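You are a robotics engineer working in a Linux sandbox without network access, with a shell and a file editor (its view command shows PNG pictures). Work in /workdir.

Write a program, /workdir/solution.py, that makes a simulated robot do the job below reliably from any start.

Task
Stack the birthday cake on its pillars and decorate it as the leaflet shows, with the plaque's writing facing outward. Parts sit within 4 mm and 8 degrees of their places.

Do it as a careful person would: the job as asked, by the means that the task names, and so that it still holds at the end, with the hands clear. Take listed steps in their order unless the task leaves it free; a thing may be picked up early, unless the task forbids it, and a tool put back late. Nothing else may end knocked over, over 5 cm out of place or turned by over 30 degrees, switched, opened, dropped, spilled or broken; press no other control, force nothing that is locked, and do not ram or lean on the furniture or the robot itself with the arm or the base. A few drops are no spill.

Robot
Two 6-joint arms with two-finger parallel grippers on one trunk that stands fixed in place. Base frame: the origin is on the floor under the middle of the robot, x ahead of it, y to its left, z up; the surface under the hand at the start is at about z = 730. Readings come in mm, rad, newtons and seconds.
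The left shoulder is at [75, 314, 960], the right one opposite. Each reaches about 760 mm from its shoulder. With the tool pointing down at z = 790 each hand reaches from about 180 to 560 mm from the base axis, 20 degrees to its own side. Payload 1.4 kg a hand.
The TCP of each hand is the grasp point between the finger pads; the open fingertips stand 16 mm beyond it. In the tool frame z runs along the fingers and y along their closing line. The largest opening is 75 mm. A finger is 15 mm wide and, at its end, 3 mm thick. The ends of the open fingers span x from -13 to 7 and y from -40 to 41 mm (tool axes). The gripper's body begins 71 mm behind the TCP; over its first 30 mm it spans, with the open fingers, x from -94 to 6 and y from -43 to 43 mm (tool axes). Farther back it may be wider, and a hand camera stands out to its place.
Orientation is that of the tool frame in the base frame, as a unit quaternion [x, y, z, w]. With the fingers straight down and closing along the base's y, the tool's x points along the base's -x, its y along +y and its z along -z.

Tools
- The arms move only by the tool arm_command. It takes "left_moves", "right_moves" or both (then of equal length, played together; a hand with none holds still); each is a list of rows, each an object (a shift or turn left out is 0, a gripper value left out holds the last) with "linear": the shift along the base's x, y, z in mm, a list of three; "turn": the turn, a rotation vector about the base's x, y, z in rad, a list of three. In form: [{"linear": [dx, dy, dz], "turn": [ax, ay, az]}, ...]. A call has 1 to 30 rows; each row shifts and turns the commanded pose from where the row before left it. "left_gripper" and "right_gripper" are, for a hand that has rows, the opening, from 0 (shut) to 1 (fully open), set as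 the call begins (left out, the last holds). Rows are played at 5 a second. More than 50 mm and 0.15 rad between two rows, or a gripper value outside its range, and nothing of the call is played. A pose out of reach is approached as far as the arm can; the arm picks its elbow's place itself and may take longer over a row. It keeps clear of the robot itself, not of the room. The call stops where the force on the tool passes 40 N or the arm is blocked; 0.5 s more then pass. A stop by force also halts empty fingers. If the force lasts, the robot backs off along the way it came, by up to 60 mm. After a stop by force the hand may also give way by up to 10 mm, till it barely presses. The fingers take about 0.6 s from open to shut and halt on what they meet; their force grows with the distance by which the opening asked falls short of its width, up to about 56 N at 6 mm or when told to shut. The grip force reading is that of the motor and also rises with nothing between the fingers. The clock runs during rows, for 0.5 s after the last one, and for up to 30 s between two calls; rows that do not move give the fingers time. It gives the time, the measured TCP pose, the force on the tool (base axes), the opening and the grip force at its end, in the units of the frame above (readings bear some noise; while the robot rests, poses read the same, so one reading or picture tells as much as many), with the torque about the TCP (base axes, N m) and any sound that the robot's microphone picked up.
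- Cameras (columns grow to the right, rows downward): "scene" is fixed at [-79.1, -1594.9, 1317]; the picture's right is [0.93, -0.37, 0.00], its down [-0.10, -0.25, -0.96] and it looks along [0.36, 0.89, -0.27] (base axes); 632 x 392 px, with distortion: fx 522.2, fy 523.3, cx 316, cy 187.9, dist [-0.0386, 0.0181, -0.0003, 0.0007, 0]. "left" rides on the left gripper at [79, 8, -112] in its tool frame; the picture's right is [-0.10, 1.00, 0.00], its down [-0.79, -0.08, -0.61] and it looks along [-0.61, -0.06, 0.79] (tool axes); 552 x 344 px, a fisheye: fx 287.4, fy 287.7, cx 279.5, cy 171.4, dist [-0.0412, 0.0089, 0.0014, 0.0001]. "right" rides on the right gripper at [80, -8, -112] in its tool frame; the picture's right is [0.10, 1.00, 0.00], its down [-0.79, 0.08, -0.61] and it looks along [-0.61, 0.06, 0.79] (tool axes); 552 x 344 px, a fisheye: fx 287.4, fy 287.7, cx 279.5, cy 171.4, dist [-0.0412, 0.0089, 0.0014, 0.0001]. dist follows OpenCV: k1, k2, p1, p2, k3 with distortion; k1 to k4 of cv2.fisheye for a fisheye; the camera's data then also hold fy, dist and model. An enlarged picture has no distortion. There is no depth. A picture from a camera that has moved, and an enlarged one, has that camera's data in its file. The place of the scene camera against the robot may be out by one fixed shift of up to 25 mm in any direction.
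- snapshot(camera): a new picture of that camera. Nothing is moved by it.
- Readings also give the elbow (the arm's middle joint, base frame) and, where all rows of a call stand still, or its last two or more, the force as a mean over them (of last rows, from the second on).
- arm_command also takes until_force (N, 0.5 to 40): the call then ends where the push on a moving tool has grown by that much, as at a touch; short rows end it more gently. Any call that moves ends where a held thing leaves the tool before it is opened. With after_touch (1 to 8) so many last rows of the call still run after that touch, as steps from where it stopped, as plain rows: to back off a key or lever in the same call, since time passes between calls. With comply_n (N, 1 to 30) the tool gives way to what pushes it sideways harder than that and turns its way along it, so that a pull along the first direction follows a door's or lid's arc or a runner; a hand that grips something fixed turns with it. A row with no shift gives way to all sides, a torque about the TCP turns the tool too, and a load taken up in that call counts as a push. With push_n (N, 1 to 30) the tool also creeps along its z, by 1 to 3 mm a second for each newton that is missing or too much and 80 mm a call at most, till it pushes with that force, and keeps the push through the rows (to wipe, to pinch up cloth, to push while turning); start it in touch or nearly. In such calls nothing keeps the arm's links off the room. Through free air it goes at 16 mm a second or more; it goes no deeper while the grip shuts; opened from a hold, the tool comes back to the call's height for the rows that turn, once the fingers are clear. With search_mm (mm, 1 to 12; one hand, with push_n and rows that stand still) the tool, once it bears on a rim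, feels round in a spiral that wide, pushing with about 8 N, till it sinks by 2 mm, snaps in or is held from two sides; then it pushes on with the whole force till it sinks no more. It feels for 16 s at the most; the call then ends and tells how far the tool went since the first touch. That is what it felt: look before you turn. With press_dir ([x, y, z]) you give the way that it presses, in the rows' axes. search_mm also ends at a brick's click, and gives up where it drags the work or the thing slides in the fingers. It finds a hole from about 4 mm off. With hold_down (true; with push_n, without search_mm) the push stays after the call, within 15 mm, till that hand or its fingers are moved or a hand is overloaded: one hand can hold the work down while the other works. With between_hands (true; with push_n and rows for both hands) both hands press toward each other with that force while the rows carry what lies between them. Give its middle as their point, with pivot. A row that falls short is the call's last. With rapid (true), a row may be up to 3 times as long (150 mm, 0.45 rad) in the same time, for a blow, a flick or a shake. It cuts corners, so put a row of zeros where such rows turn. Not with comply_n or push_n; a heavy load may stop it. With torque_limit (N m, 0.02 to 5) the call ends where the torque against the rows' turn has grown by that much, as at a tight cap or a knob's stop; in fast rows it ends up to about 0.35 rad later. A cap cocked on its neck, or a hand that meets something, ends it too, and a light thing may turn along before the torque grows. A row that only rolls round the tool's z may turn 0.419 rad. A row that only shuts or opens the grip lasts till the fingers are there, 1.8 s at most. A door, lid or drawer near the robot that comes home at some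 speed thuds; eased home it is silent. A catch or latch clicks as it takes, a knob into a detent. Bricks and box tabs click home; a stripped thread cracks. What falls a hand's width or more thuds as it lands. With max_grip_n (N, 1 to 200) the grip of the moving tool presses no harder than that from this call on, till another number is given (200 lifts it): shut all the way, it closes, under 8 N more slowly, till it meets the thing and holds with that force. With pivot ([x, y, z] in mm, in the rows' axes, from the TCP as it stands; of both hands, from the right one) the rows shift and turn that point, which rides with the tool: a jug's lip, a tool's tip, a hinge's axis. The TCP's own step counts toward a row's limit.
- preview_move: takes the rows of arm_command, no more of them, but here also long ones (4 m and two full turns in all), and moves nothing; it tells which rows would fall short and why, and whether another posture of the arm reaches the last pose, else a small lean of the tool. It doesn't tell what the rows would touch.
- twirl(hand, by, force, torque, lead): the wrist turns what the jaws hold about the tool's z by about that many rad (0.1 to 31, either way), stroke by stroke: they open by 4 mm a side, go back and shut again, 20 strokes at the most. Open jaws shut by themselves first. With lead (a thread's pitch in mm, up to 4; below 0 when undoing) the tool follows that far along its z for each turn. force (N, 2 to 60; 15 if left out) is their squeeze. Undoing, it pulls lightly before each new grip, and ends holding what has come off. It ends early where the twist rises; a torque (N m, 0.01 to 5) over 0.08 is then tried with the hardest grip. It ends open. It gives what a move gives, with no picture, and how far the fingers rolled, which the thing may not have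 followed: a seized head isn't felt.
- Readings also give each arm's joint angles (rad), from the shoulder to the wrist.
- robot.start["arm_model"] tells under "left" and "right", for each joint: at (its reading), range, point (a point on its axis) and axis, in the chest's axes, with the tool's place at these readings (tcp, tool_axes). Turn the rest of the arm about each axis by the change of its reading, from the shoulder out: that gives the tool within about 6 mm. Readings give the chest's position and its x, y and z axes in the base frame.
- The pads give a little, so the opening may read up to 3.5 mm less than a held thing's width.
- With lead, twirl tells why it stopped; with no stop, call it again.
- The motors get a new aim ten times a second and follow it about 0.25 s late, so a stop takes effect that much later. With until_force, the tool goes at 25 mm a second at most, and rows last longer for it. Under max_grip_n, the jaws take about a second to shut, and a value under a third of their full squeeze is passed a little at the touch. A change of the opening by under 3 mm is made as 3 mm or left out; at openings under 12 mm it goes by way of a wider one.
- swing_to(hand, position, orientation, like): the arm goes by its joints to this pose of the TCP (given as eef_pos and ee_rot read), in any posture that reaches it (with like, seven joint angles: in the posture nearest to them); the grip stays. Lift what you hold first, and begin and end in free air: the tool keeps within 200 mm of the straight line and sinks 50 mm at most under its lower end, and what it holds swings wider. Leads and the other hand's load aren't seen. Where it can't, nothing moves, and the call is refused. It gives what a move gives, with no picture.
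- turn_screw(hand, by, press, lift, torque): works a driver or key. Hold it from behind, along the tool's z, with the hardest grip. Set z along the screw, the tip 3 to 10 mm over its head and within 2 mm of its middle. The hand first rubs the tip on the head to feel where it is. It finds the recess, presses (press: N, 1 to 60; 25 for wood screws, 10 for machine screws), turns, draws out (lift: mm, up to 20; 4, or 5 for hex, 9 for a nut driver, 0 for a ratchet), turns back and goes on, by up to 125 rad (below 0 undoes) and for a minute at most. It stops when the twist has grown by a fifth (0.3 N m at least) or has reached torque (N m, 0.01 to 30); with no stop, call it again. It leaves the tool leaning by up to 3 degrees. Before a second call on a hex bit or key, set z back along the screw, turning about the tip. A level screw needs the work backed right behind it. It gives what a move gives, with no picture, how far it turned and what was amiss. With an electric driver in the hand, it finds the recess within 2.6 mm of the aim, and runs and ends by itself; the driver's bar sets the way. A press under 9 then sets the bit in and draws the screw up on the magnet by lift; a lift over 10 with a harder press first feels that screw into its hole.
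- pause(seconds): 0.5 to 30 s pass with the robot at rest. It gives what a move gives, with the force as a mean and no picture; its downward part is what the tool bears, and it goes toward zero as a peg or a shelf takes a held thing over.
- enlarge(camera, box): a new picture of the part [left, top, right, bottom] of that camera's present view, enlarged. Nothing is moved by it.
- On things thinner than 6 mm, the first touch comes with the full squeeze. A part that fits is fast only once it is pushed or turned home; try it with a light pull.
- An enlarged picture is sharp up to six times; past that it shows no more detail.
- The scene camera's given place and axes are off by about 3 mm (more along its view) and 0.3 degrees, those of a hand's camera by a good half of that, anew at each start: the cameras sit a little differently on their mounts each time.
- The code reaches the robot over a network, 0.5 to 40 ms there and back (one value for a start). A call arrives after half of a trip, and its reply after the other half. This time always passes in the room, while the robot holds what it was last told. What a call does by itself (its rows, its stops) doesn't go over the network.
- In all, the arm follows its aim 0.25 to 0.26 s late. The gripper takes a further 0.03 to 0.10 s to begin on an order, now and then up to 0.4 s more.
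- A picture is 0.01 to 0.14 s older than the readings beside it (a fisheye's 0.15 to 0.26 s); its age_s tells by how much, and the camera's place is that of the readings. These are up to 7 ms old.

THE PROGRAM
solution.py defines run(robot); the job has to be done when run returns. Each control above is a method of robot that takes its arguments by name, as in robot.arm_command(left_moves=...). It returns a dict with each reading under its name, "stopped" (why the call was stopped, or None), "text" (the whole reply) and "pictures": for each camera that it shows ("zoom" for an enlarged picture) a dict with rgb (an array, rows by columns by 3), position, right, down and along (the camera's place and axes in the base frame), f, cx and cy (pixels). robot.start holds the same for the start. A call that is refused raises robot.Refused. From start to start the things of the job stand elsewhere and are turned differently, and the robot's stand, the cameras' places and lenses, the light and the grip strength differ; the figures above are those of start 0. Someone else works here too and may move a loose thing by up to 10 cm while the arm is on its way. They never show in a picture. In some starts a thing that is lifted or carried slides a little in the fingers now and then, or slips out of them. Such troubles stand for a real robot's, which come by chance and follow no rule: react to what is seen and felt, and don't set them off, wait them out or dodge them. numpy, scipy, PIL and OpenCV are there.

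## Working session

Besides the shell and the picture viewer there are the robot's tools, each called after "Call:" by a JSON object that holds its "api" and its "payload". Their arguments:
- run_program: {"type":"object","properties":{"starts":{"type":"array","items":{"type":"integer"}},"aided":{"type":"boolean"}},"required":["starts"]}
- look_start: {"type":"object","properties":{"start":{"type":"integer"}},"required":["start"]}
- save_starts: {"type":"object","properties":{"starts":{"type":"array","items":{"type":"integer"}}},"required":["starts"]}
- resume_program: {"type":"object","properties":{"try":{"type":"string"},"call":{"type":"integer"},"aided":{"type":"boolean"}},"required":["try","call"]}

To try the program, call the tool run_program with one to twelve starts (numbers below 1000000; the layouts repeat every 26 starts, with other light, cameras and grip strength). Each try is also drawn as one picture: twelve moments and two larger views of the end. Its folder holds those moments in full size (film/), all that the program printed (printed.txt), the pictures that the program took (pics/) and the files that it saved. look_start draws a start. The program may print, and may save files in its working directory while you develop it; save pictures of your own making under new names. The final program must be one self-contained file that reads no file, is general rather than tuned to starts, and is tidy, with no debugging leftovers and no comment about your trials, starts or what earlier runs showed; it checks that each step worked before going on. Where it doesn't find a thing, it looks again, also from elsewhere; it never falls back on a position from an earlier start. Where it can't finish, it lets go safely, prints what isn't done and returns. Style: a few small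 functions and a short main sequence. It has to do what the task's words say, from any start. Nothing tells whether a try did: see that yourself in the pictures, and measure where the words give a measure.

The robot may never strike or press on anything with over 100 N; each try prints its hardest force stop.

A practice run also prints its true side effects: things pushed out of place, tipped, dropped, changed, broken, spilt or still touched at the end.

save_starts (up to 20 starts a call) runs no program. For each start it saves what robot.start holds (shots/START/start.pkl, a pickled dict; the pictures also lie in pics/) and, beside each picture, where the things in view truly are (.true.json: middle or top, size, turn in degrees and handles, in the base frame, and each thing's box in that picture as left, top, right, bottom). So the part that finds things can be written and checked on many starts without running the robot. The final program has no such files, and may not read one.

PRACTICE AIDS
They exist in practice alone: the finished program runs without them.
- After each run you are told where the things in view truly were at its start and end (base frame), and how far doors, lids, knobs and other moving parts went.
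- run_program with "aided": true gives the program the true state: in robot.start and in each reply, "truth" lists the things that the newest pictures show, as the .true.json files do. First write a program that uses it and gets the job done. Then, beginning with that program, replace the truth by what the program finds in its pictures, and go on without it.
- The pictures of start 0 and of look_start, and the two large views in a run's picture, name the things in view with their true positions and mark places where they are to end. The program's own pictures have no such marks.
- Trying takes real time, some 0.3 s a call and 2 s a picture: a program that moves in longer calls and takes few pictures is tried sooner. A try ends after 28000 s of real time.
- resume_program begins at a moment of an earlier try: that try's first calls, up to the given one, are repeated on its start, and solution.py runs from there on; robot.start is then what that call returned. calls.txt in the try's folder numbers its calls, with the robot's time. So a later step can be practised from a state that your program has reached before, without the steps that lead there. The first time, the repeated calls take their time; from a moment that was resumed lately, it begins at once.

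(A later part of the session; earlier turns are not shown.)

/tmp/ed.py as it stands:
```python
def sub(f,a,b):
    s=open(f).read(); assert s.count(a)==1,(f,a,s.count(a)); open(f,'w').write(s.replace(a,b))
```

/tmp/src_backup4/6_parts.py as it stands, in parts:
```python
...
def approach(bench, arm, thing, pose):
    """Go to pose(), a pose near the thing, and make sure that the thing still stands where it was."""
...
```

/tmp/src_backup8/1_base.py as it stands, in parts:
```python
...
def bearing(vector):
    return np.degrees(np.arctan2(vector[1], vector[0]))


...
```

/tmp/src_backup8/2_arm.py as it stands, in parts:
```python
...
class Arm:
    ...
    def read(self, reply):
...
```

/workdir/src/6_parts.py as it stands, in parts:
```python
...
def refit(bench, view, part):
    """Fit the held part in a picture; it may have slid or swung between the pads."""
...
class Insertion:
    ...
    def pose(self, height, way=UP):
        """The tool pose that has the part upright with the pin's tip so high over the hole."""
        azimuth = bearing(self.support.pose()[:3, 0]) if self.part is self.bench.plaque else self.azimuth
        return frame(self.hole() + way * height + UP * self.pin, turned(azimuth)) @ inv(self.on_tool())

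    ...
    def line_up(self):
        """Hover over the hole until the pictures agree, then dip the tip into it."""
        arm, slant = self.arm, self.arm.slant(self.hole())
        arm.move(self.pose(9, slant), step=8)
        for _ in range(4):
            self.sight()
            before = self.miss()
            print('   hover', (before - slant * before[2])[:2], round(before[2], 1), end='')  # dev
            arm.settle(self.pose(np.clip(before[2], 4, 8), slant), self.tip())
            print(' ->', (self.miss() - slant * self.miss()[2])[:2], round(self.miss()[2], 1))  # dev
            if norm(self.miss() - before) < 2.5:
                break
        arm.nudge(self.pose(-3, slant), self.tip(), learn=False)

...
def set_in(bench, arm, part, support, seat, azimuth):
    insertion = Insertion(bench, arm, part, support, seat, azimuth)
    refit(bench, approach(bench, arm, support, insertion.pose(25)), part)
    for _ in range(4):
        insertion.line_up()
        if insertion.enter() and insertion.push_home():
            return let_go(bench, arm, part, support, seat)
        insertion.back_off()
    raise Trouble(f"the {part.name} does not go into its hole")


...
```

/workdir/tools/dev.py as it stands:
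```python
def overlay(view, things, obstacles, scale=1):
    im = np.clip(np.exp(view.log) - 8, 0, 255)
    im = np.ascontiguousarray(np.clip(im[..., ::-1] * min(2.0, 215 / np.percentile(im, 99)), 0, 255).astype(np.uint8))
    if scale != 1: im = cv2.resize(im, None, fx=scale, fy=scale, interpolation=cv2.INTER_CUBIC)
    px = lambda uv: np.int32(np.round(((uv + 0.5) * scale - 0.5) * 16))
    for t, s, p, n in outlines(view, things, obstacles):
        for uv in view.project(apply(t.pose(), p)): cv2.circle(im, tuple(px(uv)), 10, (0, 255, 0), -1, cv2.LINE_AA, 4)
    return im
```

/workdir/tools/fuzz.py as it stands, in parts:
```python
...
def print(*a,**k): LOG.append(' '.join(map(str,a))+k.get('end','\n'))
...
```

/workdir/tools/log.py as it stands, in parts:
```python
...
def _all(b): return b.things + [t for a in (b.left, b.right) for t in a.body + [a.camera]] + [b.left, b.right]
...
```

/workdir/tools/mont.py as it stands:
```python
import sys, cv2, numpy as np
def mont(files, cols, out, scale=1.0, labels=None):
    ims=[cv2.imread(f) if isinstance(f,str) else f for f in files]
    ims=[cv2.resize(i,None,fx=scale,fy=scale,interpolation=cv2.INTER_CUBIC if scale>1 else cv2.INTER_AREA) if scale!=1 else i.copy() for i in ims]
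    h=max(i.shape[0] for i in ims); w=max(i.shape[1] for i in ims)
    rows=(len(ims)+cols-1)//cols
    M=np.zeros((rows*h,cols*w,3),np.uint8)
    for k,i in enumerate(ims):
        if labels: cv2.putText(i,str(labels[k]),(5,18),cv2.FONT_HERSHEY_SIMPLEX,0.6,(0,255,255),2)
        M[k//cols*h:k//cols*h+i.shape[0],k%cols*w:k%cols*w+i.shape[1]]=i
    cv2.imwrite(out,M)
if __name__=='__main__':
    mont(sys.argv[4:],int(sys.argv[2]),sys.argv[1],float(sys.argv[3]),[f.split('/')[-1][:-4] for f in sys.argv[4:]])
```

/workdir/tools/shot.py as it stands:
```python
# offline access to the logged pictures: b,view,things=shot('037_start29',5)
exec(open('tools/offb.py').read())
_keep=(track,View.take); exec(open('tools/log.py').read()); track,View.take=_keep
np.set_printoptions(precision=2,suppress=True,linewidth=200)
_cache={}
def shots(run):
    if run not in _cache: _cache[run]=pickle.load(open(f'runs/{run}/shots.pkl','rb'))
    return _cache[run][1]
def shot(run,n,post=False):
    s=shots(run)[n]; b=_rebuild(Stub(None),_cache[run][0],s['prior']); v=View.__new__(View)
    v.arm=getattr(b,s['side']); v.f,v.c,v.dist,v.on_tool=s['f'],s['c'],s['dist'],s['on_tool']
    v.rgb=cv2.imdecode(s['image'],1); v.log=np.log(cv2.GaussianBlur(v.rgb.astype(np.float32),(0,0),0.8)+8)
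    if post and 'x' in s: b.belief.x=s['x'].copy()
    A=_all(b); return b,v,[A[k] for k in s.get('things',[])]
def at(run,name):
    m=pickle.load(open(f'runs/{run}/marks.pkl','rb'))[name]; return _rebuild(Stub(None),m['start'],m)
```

```bash
cd /workdir && export OMP_NUM_THREADS=1; (nohup python3 tools/fuzz.py sjm $(seq 100 2 125) > /tmp/f1.txt 2>&1 &) ; awk '/^STEP pillar 2/,/^MARK pillar_2/' runs/050_start105/log.txt | cut -c1-220; awk '/^STEP the small tier/,/lean/' runs/050_start100/log.txt | cut -c1-220; d=runs/050_start105; python3 tools/mont.py /tmp/m1.png 4 0.8 $d/ov_021.jpg $d/ov_022.jpg $d/ov_023.jpg $d/ov_024.jpg $d/ov_025.jpg $d/ov_026.jpg $d/ov_029.jpg $d/ov_032.jpg
```

```text
STEP pillar 2
  choose pillar [  7.5  25.  -19.9  34.9]
[20][21] fit 0.98[22] fit 0.97  grasp err [-0.1 -0.   0.5] width 22.5 cam [ 0.4 -0.3  1.1]
[23][23][23][23][23][23][23]  refit [75. 62. 63. 54. 26. 42.] [-0.8 -0.7 -0.5  0.7  0.  -0.2]
[24] fits 0.5 1.0   hover [-0.3 -0.3] 8.3 -> [-0.3 -0.3] 8.3
   in [-2.2 -1.9 -6.1][ -5.   -4.8 -21.8][25] fits 0.38 0.98 seen [ -6.2  -3.8 -24.5] [2.  0.6]
  MISSED -24.5 [0. 0. 0.]
[26] fits 0.38 0.99   hover [-4.2 -5.3] -0.4 -> [1.3 0.2] 2.6
[27] fits 0.32 1.0   hover [1.1 1.9] 3.8 -> [-0.9 -0.5] 3.0
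[28] fits 0.35 0.99   hover [-0.2 -0.2] 3.3 -> [-0.2 -0.2] 3.3
   in [-0.5 -0.  -2.6][-0.8  0.5 -5.9] shaken [-0.8 -0.5 -6.2][29] fits 0.37 1.0 seen [-5.4 -4.3 -2.4] [3.1 1.5]
  MISSED -2.4 [ 0.3  0.  -1.8]
[30] fits 0.28 0.99TROUBLE Trouble('the pillar or its hole is not where it should be')
  choose pillar [12.  29.9 34.7 34.7]
[31][31][31][31][31][31][31]  refit [77. 63. 28. 64. 37. 40.] [-6.9 -0.   1.9 -0.  -8.3 -0.2]
[32] fits 0.36 1.0   hover [-7.4 -8.3] 5.3 -> [0.4 0.2] 9.7
[33] fits 0.38 0.99   hover [-0.7  2.1] 12.4 -> [2.8 2.6] 18.9
[34] fits 0.37 1.0   hover [2.4 2.4] 17.0 -> [-1.9 -1.9] -3.7
[35] fits 0.41 1.0   hover [-1.9 -0.7] -5.3 -> [-0.4 -0.3] 10.5
   in [ 0.5  0.3 -1.2][ -5.7  -2.2 -19.6][36] fits 0.6 0.97 seen [ -0.4  -0.1 -20. ] [ 0.2 -0.6]   down [-2.4 -1.1 -3.2]   pushed [-2.2 -1.2 -2.5] [ 0.  -0.  -4.5]
[37]  left 0.92 [-0.1 -0.4  0.5] [0.2 0.5 0. ]
MARK pillar_2 273.8
STEP the small tier
  choose pillar [11.7 25.  24.6 24.6]
[137][138] fit 0.85[139] fit 0.89  grasp err [0.6 0.1 0.3] width 23.5 cam [ 0.2  0.7 -0.5]
[140]   drag [-120.  -20.    0.] [-67.5 -18.1  -0. ] [-7.4 -0.8  0.1] [355. -48. -11.] [360.8 -46.1] -10
[141][142]  left 0.67 [0.1 0.1 2.4] [0.1 1.7 0.1]
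TROUBLE Moved('the large tier is not where it was')
[143][143]  choose pillar [11.7 25.  53.5 53.5]
[144][145] fit 0.85[146] fit 0.93  grasp err [0.1 0.7 0.7] width 23.5 cam [ 0.2  0.8 -0.5]
[147]   drag [-25. -15.   0.] [-24.5 -12.7  -0. ] [-6.5 -4.6  0.8] [284. -62. -15.] [286.5 -56.9] -15
[148]  left 0.84 [-0.1  0.2  0.5] [ 0.3 -0.4  0. ]
  choose pillar [11.8 25.  42.4 42.4]
[149][150] fit 0.86[151] fit 0.87  grasp err [0.5 0.2 0.6] width 22.4 cam [ 0.3  0.8 -0.5]
[152]   drag [ 20. -15.   0.] [ 20.2 -14.2   0. ] [ 5.7 -4.2 -1.3] [304. -68. -11.] [301.4 -67.4] -12
[153]  left 0.86 [-0.1 -0.1 -0.1] [ 0.5 -0.  -0. ]
  choose pillar [11.8 25.  39.3 39.3]
[154][155] fit 0.84[156] fit 0.83  grasp err [0.2 1.  1.4] width 23.7 cam [ 0.3  0.8 -0.5]
[157]   drag [ 0. 15.  0.] [-2.4  6.5  0. ] [ 0.6  7.9 -2.6] [298. -63. -10.] [299.1 -64.7] -11
[158]   drag [ 0. 15.  0.] [-0.8 12.1  0. ] [ 0.   8.2 -1.7] [298. -55.  -9.] [298.7 -54.4] -9
[159]  left 0.87 [-0.  -0.4 -0.2] [ 0.6 -0.4  0.2]
  lean (10, 0, 4) 6.7
```

View /tmp/m1.png

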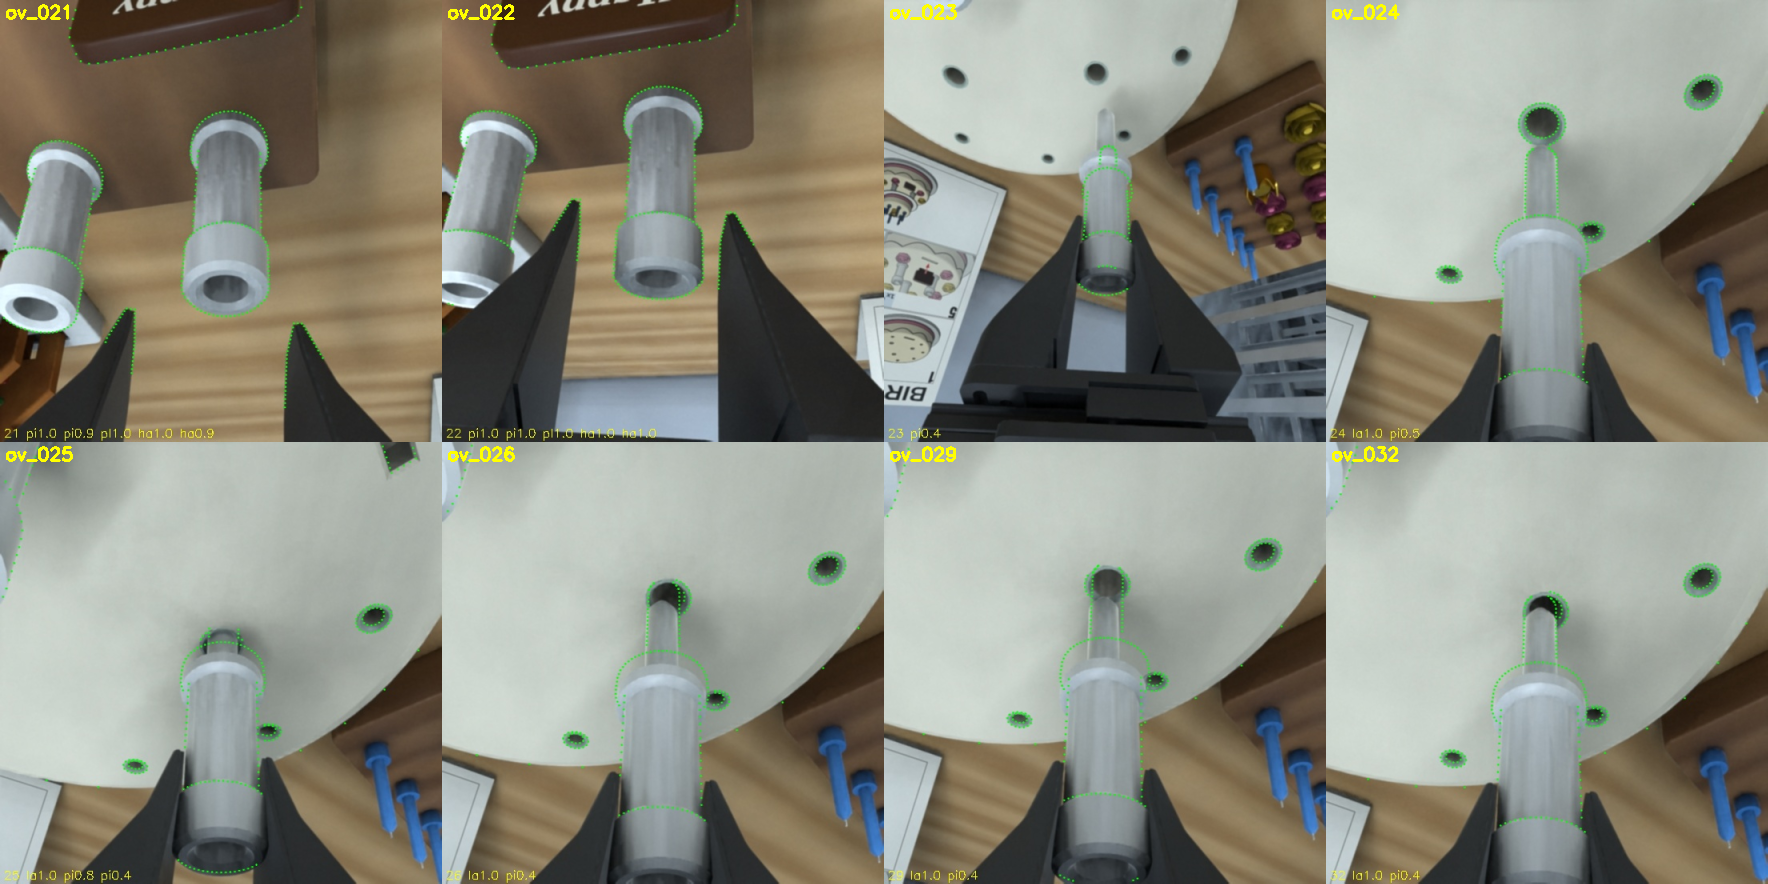

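```bash
cd /workdir && export OMP_NUM_THREADS=1; python3 - <<'E'
exec(open('/tmp/ed.py').read())
f='src/6_parts.py'
sub(f,'''    refit(bench, approach(bench, arm, support, insertion.pose(25)), part)
    for _ in range(4):
''','''    for _ in range(4):
        refit(bench, approach(bench, arm, support, insertion.pose(25)), part)
''')
E
d=runs/050_start100; python3 tools/mont.py /tmp/m1.png 4 0.8 $d/ov_140.jpg $d/ov_141.jpg $d/ov_142.jpg $d/ov_143.jpg; cat > /tmp/a.py <<'E'
exec(open('tools/shot.py').read())
for n in (140,141,142,143,144):
    b,v,th=shot('050_start100',n); p=b.cake.pose(); b,v,th=shot('050_start100',n,True); q=b.cake.pose(); A=_all(b)
    print(n,p[:2,3],round(bearing(p[:3,0])),q[:2,3],round(bearing(q[:3,0])),{A[k].name[:4]+str(k):round(float(f),2) for k,f in shots('050_start100')[n]['fits'].items()})
E
python3 /tmp/a.py
```

```text
140 [354.59 -48.12] -11 [360.8  -46.15] -10 {'pill5': 0.9, 'pill6': 0.97, 'pink10': 1.0, 'yell13': 1.0, 'pink15': 1.0}
141 [299.88 -55.74] -15 [301.62 -55.14] -16 {'pill5': 0.14, 'pill6': 0.65, 'pink10': 0.19, 'yell13': 0.46, 'pink15': 0.73}
142 [299.88 -55.74] -15 [302.34 -57.03] -14 {'pill7': 0.67, 'pink10': 0.26, 'yell13': 0.95, 'hand30': 1.0, 'hand31': 0.97}
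143 [302.34 -57.03] -14 [304.59 -49.84] -20 {'larg1': 0.34, 'pill5': 0.82, 'pill6': 0.91, 'pill7': 0.65, 'plaq8': 0.94, 'pink10': 0.91, 'pink12': 0.84, 'yell13': 0.96, 'yell14': 0.81, 'pink15': 1.0, 'pink17': 0.96}
144 [304.59 -49.84] -20 [303.01 -51.43] -20 {'pill6': 0.91, 'pill7': 0.96, 'plaq8': 0.96, 'pink10': 1.0, 'pink15': 0.98}
```

View /tmp/m1.png

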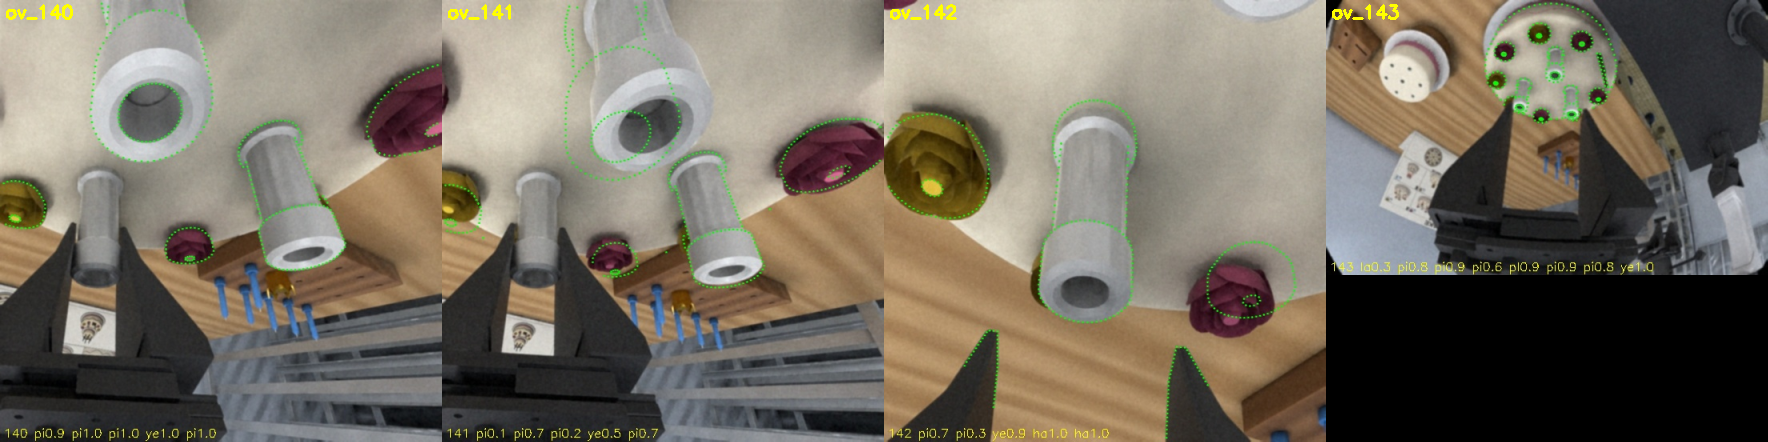

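View /workdir/runs/050_start122/film.png

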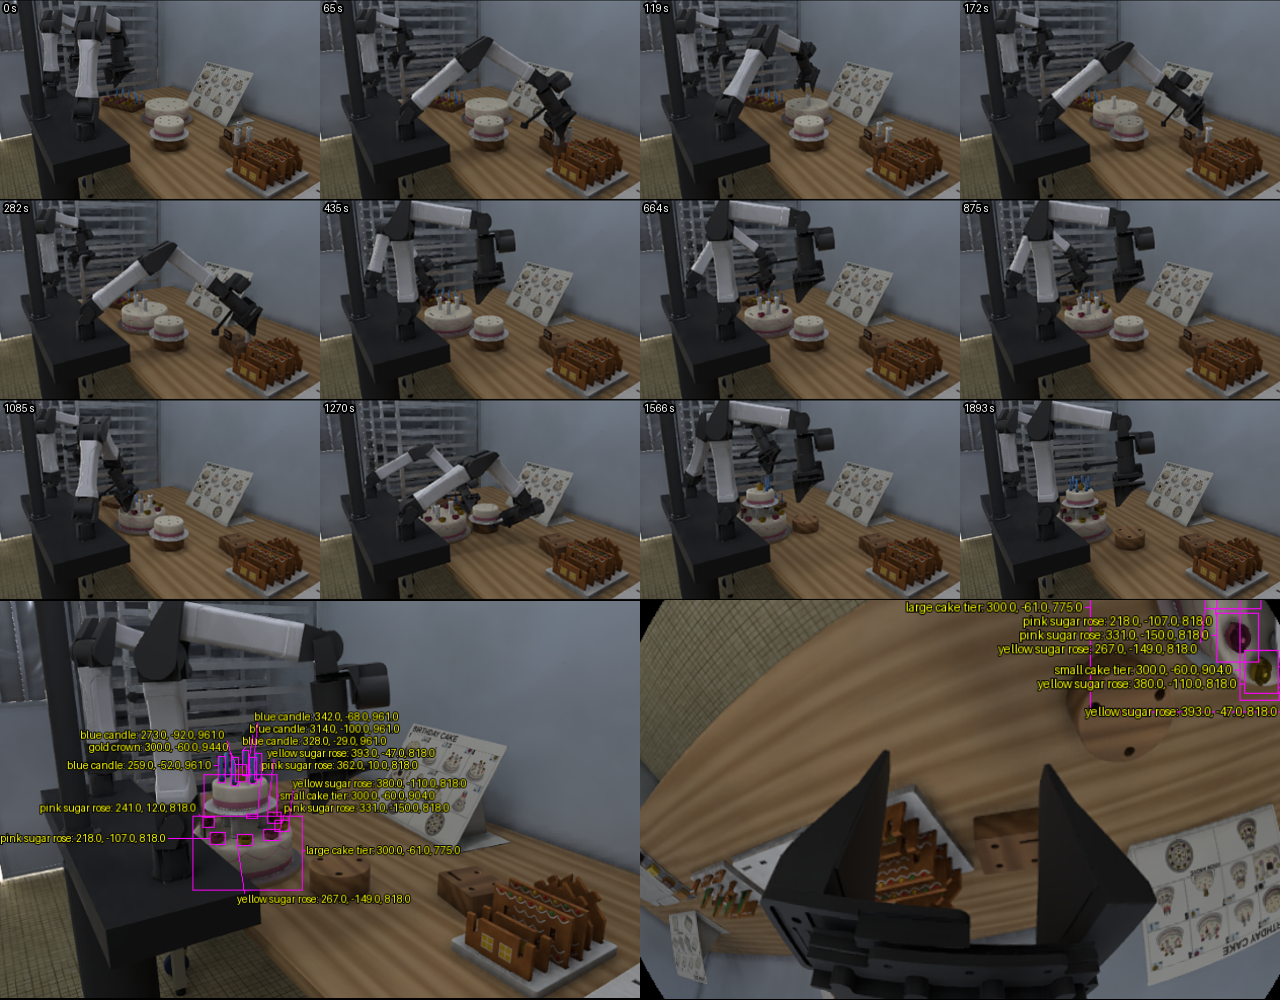

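```bash
cd /workdir && cat /tmp/f1.txt; cat tools/res.py
```

```text
# res.py RUNDIR MARK runfile : build a solution that resumes from a mark; prints the call number
import sys,pickle,glob,zlib,base64
run,name,body=sys.argv[1:4]
s=pickle.load(open(f'runs/{run}/marks.pkl','rb'))[name]
src=''.join(open(f).read() for f in sorted(glob.glob('src/[1-9]_*.py'))+['tools/dev.py','tools/log.py'])
open('solution.py','w').write(src+f'\nFROM={name!r}\nSTATE={base64.b64encode(zlib.compress(pickle.dumps(s)))!r}\n'+open(body).read())
calls=[l.split() for l in open(f'runs/{run}/calls.txt') if l.split()[-1]=='pause']
print(run,'call',min(calls,key=lambda l:abs(float(l[1])-s['clock'])),s['clock'])
```

```bash
cat /tmp/f1.txt; ps aux | grep fuzz | head; cd /workdir; wc -l src/*.py
```

```text
agent    12450  0.0  0.0   4320  2676 ?        S    23:37   0:00 grep fuzz
  208 src/1_base.py
  248 src/2_arm.py
  231 src/3_vision.py
   97 src/4_models.py
  206 src/5_world.py
  248 src/6_parts.py
  119 src/7_slide.py
  186 src/8_tier.py
  128 src/9_main.py
 1671 total
```

```bash
cd /workdir; cat src/1_base.py src/2_arm.py
```

```text
import collections
import contextlib
import functools
import itertools

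import cv2
import numpy as np
from scipy import ndimage
from scipy.spatial import ConvexHull
from scipy.spatial.transform import Rotation

UP = np.array([0.0, 0.0, 1.0])
inv, norm = np.linalg.inv, np.linalg.norm


class Trouble(Exception):
    """A step did not work."""


class Unreachable(Trouble):
    """No pose of the hand serves while things stand as they do."""


class Hopeless(Trouble):
    """Trying again would not help."""


class Moved(Trouble):
    """An arm has not met a thing where it was."""

    def __init__(self, arm, thing):
        super().__init__(f"the {thing.name} is not where it was")
        self.arm, self.thing = arm, thing


# ---------------------------------------------------------------- geometry

def rot(vector):
    return cv2.Rodrigues(np.asarray(vector, float))[0]


def rotvec(R):
    return Rotation.from_matrix(R).as_rotvec()


def frame(p=(0, 0, 0), R=np.eye(3)):
    T = np.eye(4)
    T[:3, :3], T[:3, 3] = R, p
    return T


def apply(T, X):
    return np.asarray(X, float) @ T[:3, :3].T + T[:3, 3]


def polar(radius, degrees, z=0.0):
    return np.array([radius * np.cos(np.radians(degrees)), radius * np.sin(np.radians(degrees)), z])


def bearing(vector):
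    return np.degrees(np.arctan2(vector[1], vector[0]))


def turned(degrees):
    return rot(UP * np.radians(degrees))


def pointing(azimuth, pitch, roll=0.0):
    """Tool axes: fingers pitched up from straight down toward the azimuth (degrees)."""
    return Rotation.from_euler("ZYZ", [azimuth, 180 - pitch, roll], degrees=True).as_matrix()


def raised(T, height):
    return frame(UP * height) @ T


def between(A, B, s):
    return frame(A[:3, 3] + s * (B[:3, 3] - A[:3, 3]), rot(s * rotvec(B[:3, :3] @ A[:3, :3].T)) @ A[:3, :3])


def glide(A, B, step):
    """Poses from A to B, at most `step` mm apart."""
    return [between(A, B, s) for s in np.linspace(0, 1, max(4, int(norm(A[:3, 3] - B[:3, 3]) / step) + 2))]


def eased(path):
    """The path with a last short step, which makes for a gentle stop."""
    return path if len(path) < 2 else [*path[:-1], 0.25 * path[-2] + 0.75 * path[-1], path[-1]]


def difference(A, B):
    """Shift and turn that take pose B to pose A."""
    return np.r_[A[:3, 3] - B[:3, 3], rotvec(A[:3, :3] @ B[:3, :3].T)]


class Belief:
    """Kalman state shared by the arms' joint errors and the poses of all things."""

    def __init__(self):
        self.x, self.P = np.zeros(0), np.zeros((0, 0))

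    def add(self, sigma):
        index = len(self.x) + np.arange(len(sigma))
        self.x, self.P = np.pad(self.x, (0, len(sigma))), np.pad(self.P, (0, len(sigma)))
        self.reset(index, sigma)
        return index

    def reset(self, index, sigma):
        self.x[index], self.P[index], self.P[:, index] = 0, 0, 0
        self.loosen(index, sigma)

    def loosen(self, index, sigma, keep=1.0):
        self.x[index] *= keep
        self.P[index] *= np.reshape(keep, (-1, 1))
        self.P[:, index] *= keep
        self.P[index, index] += np.square(sigma)

    def save(self):
        return self.x.copy(), self.P.copy()

    def restore(self, state):
        self.x, self.P = state[0].copy(), state[1].copy()

    def update(self, prior, H, residual, weight):
        """One pass of an iterated update; `prior` is the state before the first pass."""
        x, P = prior
        self.P = np.linalg.solve(np.eye(len(x)) + P @ (H.T * weight) @ H, P)
        self.x = x + self.P @ (H.T @ (weight * (residual + H @ (self.x - x))))


class Solid:
    """A convex piece of a thing. Its colours tell its outline in a picture, true to `sigma` mm."""

    def __init__(self, points, colours="", sigma=0.3):
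        self.points, self.colours, self.sigma = np.asarray(points, float), colours.split(), sigma
        self.centre = self.points.mean(0)
        self.radius = norm(self.points - self.centre, axis=1).max()
        self.planes = None
        if np.ptp(self.points, axis=0).min() > 0:
            self.planes = np.unique(ConvexHull(self.points).equations.round(4), axis=0)

    def distance(self, X):
        return (X @ self.planes[:, :3].T + self.planes[:, 3]).max(-1)

    def hides(self, eye, X, margin):
        """Which sight lines from the eye to the points X pass through this solid?"""
        length = norm(X - eye, axis=1)
        start = self.planes[:, :3] @ eye + self.planes[:, 3] - margin
        slope = (X - eye) @ self.planes[:, :3].T / length[:, None] + 1e-12
        enter = np.where(slope < 0, -start / slope, 0).max(1)
        leave = np.where(slope > 0, -start / slope, np.inf).min(1)
        return (enter < leave) & (leave > 0) & (enter < length - 4 * margin)


def lathe(profile, centre=(0, 0, 0)):
    """Points of a round body from (height, radius) pairs."""
    angles = np.linspace(0, 360, 20 + int(max(r for _, r in profile) / 2), endpoint=False)
    rings = [ring for a, b in zip(profile, profile[1:]) for ring in np.linspace(a, b, int(abs(a[0] - b[0]) / 20) + 2)[1:]]
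    return np.array([polar(r, a, z) + centre for z, r in profile[:1] + rings for a in angles])


def box(x, y, z):
    return np.array(list(itertools.product(x, y, z)), float)


def wire(*corners):
    """Points along the edges of the convex body with these corners."""
    corners = np.concatenate(corners)
    edges = {pair for face in ConvexHull(corners).simplices for pair in itertools.combinations(sorted(face), 2)}
    return np.concatenate([np.linspace(corners[a], corners[b], int(norm(corners[a] - corners[b]) / 12) + 2) for a, b in edges])


class Thing:
    """A rigid body whose pose on its parent (a thing, an arm or the room) is part of the belief.

    Its marks (point, colour, radius) are the spots by which it is found in a picture.
    """

    def __init__(self, belief, name, solids=(), marks=()):
        self.belief, self.name, self.solids, self.marks = belief, name, list(solids), list(marks)
        self.index = belief.add([0] * 6)
        self.parent, self.base = None, np.eye(4)

    def put(self, parent, base, sigma):
        self.parent, self.base = parent, base
        self.belief.reset(self.index, sigma)
        return self

    def loosen(self, sigma, about=(0, 0, 0)):
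        """Allow for a shift, and for a turn about that point of the thing."""
        spread = np.block([[np.eye(3), np.cross(about, np.eye(3)).T], [np.zeros((3, 3)), np.eye(3)]]) * sigma
        self.belief.P[np.ix_(self.index, self.index)] += spread @ spread.T

    def local(self):
        x = self.belief.x[self.index]
        return self.base @ frame(x[:3], rot(x[3:]))

    def pose(self):
        return self.parent.pose() @ self.local() if self.parent else self.local()

    def twists(self):
        """How each state moves the body: velocity at the base origin above, spin below."""
        J = self.parent.twists() if self.parent else np.zeros((6, len(self.belief.x)))
        T = self.pose()
        axes = (T @ inv(self.local()) @ self.base)[:3, :3]
        J[:3, self.index[:3]], J[3:, self.index[3:]] = axes, axes
        J[:3, self.index[3:]] = np.cross(T[:3, 3], axes.T).T
        return J


# ---------------------------------------------------------------- arms

WRIST, EYE = np.array([[-44, 0, -186], [79, 0, -112]])


def finger(side):
    """A finger's tip, whose outline tells where the camera sits on the hand, its middle and its root."""
    tip, neck, knee = box([-4, 6.85], [0, 2.4], [14.6]), box([-19, 6.9], [0, 5.35], [-2]), box([-38], [0, 14], [-25])
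    pieces = wire(tip, neck), wire(neck, knee, box([-38, 7], [0, 28], [-55])), wire(knee, box([-94, 7], [0, 28], [-55, -71]))
    return [Solid(piece * [1, side, 1], colours, 0.2) for piece, colours in zip(pieces, ("dark", "", ""))]


def palm():
    return [Solid(wire(box([-94, 6], [-45, 45], [-60, -101]))), Solid(lathe([(-101, 36), (-205, 38)], (-44, 0, 0)))]


def camera_on_stalk():
    return [Solid(wire(box([-10], [-10, 10], [-122, -145]), box([72, 108], [-25, 25], [-113, -147])))]


class Arm:
    """One arm. Its poses are true ones: the readings plus the errors of its joints and base that the pictures show."""

    OFFSET = np.array([9, 14, 14, 55, 32, 45]) / 1000
    STIFFNESS = np.array([80, 80, 80, 10, 10, 10]) * 1000
    DRIFT = np.array([4, 4, 5, 7, 7, 8]) / 1000
    NOISE = np.array([2, 4, 6.5, 3.8, 3.5, 3.5]) / 1000
    USED = [0, 1, 3, 4, 5, 6]
    WORKING = np.array([0.04, 0.85, 1.35, 0.9, np.pi / 2, 0])  # in this posture the errors cancel at the fingertips

    def __init__(self, robot, side, belief):
        self.robot, self.side, self.belief = robot, side, belief
        model, chest = robot.start["arm_model"][side], np.array(robot.start["chest position"])
        self.zero, self.range, self.points, self.axes = (np.array(model[key])[self.USED]
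                                                         for key in ("at", "range", "point", "axis"))
        self.points, self.axes = self.points + chest, self.axes / norm(self.axes, axis=1)[:, None]
        self.rest = frame(model["tcp"] + chest, Rotation.from_matrix(np.array(model["tool_axes"]).T).as_matrix())
        self.offset, self.drift, self.shift = belief.add(self.OFFSET), belief.add(self.DRIFT), belief.add([40] * 3)
        H = np.zeros((3, len(belief.x)))
        H[:, self.offset], H[:, self.shift] = self.jacobian(self.WORKING)[:3], np.eye(3)
        belief.update(belief.save(), H, np.zeros(3), np.full(3, 1 / 2 ** 2))
        self.camera = Thing(belief, "camera", camera_on_stalk()).put(self, np.eye(4), [2] * 3 + [0.003] * 3)
        self.body = [Thing(belief, "hand", solids).put(self, np.eye(4), [0] * 6)
                     for solids in (finger(1), finger(-1), palm())]
        self.sag, self.way, self.play = np.zeros(6), np.zeros(6), np.array([7.5, 25, 17, 17, 14, 15]) / 1000
        self.q = self.zero
        self.read(robot.start)
        self.synchronise()

    def chain(self, q, true=True):
        """The tool's pose and the joints' points and axes at these joint readings."""
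        errors = self.belief.x * true
        R, t, points, axes = np.eye(3), errors[self.shift], [], []
        for point, axis, angle in zip(self.points, self.axes, q + errors[self.offset] + errors[self.drift] - self.zero):
            points.append(R @ point + t)
            axes.append(R @ axis)
            turn = rot(axis * angle)
            t, R = t + R @ (point - turn @ point), R @ turn
        return frame(t, R) @ self.rest, np.array(points), np.array(axes)

    def fk(self, q):
        return self.chain(q)[0]

    def as_read(self, q):
        return self.chain(q, true=False)[0]

    def jacobian(self, q, at=None):
        T, points, axes = self.chain(q)
        return np.r_[np.cross(axes, (T[:3, 3] if at is None else at) - points).T, axes.T]

    def pose(self):
        return self.fk(self.q)

    def twists(self):
        J = np.zeros((6, len(self.belief.x)))
        J[:, self.offset] = J[:, self.drift] = self.jacobian(self.q, np.zeros(3))
        J[:3, self.shift] = np.eye(3)
        return J

    def joints(self, T, seed=None):
        """The joint readings that put the tool at T, or None if it is out of reach."""
        weight, q = np.array([1, 1, 1, 200, 200, 200]), self.q if seed is None else seed
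        for _ in range(25):
            miss = weight * difference(T, self.fk(q))
            if norm(miss) < 0.05:
                return q if np.all((q > self.range[:, 0] + 0.06) & (q < self.range[:, 1] - 0.06)) and q[2] < 2.7 else None
            J = weight[:, None] * self.jacobian(q)
            step = np.linalg.solve(J.T @ J + 10 * np.eye(6), J.T @ miss)
            q = q + step * min(1, 0.4 / np.abs(step).max())
            q[2] = max(q[2], 0.45)
        return None

    def posture(self, T):
        """The joint readings for T, wherever the arm is now."""
        azimuth = self.azimuth(apply(T, WRIST))
        x, y, z = turned(-azimuth) @ T[:3, 2]
        seeds = [np.array([np.radians(azimuth) * self.axes[0, 2], 0.7, 1.4, 0.9 - np.arctan2(x, -z), np.arccos(side), roll])
                 for side in (y, -y) for roll in (0, 1.4, -1.4)]
        return self.joints(T, min(seeds, key=lambda q: norm(difference(T, self.fk(q))[3:])))

    def read(self, reply):
        get = lambda key: np.array(reply[f"{self.side}_{key}"])
        q, weight = get("joint angles")[self.USED], np.array([4, 4, 4, 700, 700, 700])
        miss = difference(frame(get("eef_pos"), Rotation.from_quat(get("ee_rot")).as_matrix()), self.as_read(q))
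        J = weight[:, None] * self.jacobian(q)
        q = q + np.linalg.solve(J.T @ J + 1e6 * np.eye(6), J.T @ (weight * miss))
        keep = np.exp(-np.abs(q - self.q) / 0.2)
        self.belief.loosen(self.drift, self.DRIFT * np.sqrt(1 - keep ** 2), keep)
        self.q, self.width, self.force = q, float(get("gripper_width")), get("wrist_force")
        self.body[0].base, self.body[1].base = frame([0, self.width / 2, 0]), frame([0, -self.width / 2, 0])

    def azimuth(self, point):
        """The direction from this arm's base to the point, in degrees."""
        return bearing(point - self.points[0])

    def synchronise(self):
        """Make the commanded pose the present one."""
        self.command, T = self.q, self.as_read(self.q)
        with contextlib.suppress(self.robot.Refused):
            self.read(self.robot.swing_to(hand=self.side, position=T[:3, 3].tolist(),
                                          orientation=Rotation.from_matrix(T[:3, :3]).as_quat().tolist()))

    def follow(self, path, learn=True):
        """Lead the joints through a path, each one ahead by its friction's dead band, which is learnt.

        A joint that is to stay is told the middle of its band, where no noise stirs it.
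        """
        commands, last, lag, start = [], self.q, self.command - self.q, self.q
        for q in path:
            self.way = np.sign(q - last) * (np.abs(q - last) > 3e-4)
            new = self.sag + self.way * self.play
            if np.abs(new - lag).max() > 0.01:
                commands.append(last + lag + 0.8 * (new - lag))
            commands.append(q + new)
            last, lag = q, new
        drive({self: commands + commands[-1:] * 2})
        if learn:
            surprise = np.clip(path[-1] - self.q, -0.012, 0.012) * np.abs(self.way)
            pulled = (self.way * (self.q - start) > 0.002) | (self.way * surprise > 0)
            self.sag = self.sag + 0.2 * surprise * pulled
            self.play = self.play + 0.12 * self.way * surprise * pulled

    def line(self, poses, step, q=None):
        """Joint readings along straight lines through the poses, or None if that is out of reach."""
        q = self.q if q is None else q
        path, T = [], self.fk(q)
        for goal in poses:
            gap = difference(goal, T)
            n = int(max(norm(gap[:3]) / step, norm(gap[3:]) / 0.12)) + 1
            for s in np.arange(1, n + 1) / n:
                q = self.joints(between(T, goal, s), q)
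                if q is None:
                    return None
                path.append(q)
            T = goal
        return path

    def move(self, *poses, step=35.0, learn=True):
        path = self.line(poses, step)
        if path is None:
            raise Trouble(f"the {self.side} arm cannot reach")
        self.follow(eased(path), learn)

    def slant(self, point):
        """The way in which a point rises when only the shoulder turns, per mm of height."""
        way = self.jacobian(self.q, point)[:3, 1]
        return way / way[2]

    def nudge(self, goal, point, learn=True):
        """One fine step toward the goal, by those joints that gain more than their scatter costs.

        `point` (tool frame) is the spot that counts. Returns False if no step would help.
        """
        T, weight = self.pose(), np.diag([1, 1, 0.4, 40, 40, 30])
        weight[:2, 2] = -self.slant(apply(T, point))[:2]
        miss = difference(goal @ frame(point), T @ frame(point))
        J = weight @ self.jacobian(self.q, apply(T, point))
        scatter, best = (self.NOISE * norm(J, axis=0)) ** 2, (norm(weight @ miss) ** 2, np.zeros(6))
        for used in itertools.product([0, 1], repeat=6):
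            step = np.linalg.solve((J * used).T @ (J * used) + 60 * np.eye(6), (J * used).T @ weight @ miss)
            cost = norm(J @ step - weight @ miss) ** 2 + scatter @ used
            if cost < best[0] - 1e-6:
                best = cost, step
        if best[1].any():
            n = int(norm(miss[:3]) / 4) + 1
            self.follow([self.q + best[1] * k / n for k in range(1, n + 1)], learn)
        return best[1].any()

    def settle(self, goal, point=(0, 0, 0), tries=4):
        """Nudge until no step would help. Returns False if none was needed."""
        return sum(1 for _ in itertools.takewhile(lambda _: self.nudge(goal, point), range(tries))) > 0

    def strained(self, poses, point, force):
        """Commands that take the tool through the poses while it exerts the force at that point of it."""
        path, commands = [self.q], []
        for T in poses:
            path.append(self.joints(T, path[-1]))
            if path[-1] is None:
                raise Trouble(f"the {self.side} arm cannot reach")
        self.way, path = np.clip((path[4] - path[1]) / 0.002, -1, 1), path[1:2] * 2 + path[1:] + path[-1:] * 2
        for last, q in zip(path[:1] + path, path):
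            self.way = np.clip(self.way + (q - last) / 0.005 * (len(commands) > 5), -1, 1)
            J = self.jacobian(q, apply(self.fk(q), point))[:3]
            commands.append(q + self.sag + self.way * self.play + J.T @ force / self.STIFFNESS)
        return commands + np.outer(np.clip(1 - np.arange(1, len(path) + 1) / 4, 0, 1), self.command - commands[0])

    def haul(self, start, goal, point, force, step=5.0):
        drive({self: self.strained(glide(start, goal, step), point, force)})

    def shake(self):
        """Stir the joints that steer the tool sideways within their dead bands, so that they give way to it."""
        stir = 0.8 * self.play * [[1, 0, 0, 1, 1, 0], [-1, 0, 0, 1, -1, 0]]
        middle, self.way = self.command - self.way * np.abs(stir[0]) / 0.8, self.way * (stir[0] == 0)
        drive({self: [middle + sign * way for way in stir for sign in (1, 1, -1, -1)] + [middle] * 2})

    def relax(self):
        self.haul(self.pose(), self.pose(), np.zeros(3), np.zeros(3))

    def load(self, point):
        """The force with which the tool pushes at that point of it, told by how far the joints trail."""
        J = self.jacobian(self.q, apply(self.pose(), point))[:3]
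        trail = self.command - self.q - self.sag - self.way * self.play
        return np.linalg.lstsq((J / self.STIFFNESS / self.play).T, trail / self.play)[0]

    def grip(self, width, force=200):
        drive({self: [self.command] * 4}, **{f"{self.side}_gripper": min(width / 75, 1.0)}, max_grip_n=force)


def drive(plans, **options):
    """Play the joint commands planned for one arm, or for both in step."""
    rows = []
    for commands in zip(*plans.values()):
        steps = np.array([difference(arm.as_read(q), arm.as_read(arm.command)) for arm, q in zip(plans, commands)])
        n = int(max(norm(steps[:, :3], axis=1).max() / 49, norm(steps[:, 3:], axis=1).max() / 0.145)) + 1
        rows += [[{"linear": step[:3], "turn": step[3:]} for step in (steps / n).tolist()]] * n
        for arm, q in zip(plans, commands):
            arm.command = q
    for start in range(0, len(rows), 30):
        moves = {f"{arm.side}_moves": [row[k] for row in rows[start:start + 30]] for k, arm in enumerate(plans)}
        reply = arm.robot.arm_command(**moves, **options)
        for arm in plans:
            arm.read(reply)
        if reply["stopped"] or "out of reach" in reply["text"]:
            for arm in plans:
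                arm.synchronise()
            raise Trouble(f"an arm was stopped ({reply['stopped'] or 'out of reach'})")
```

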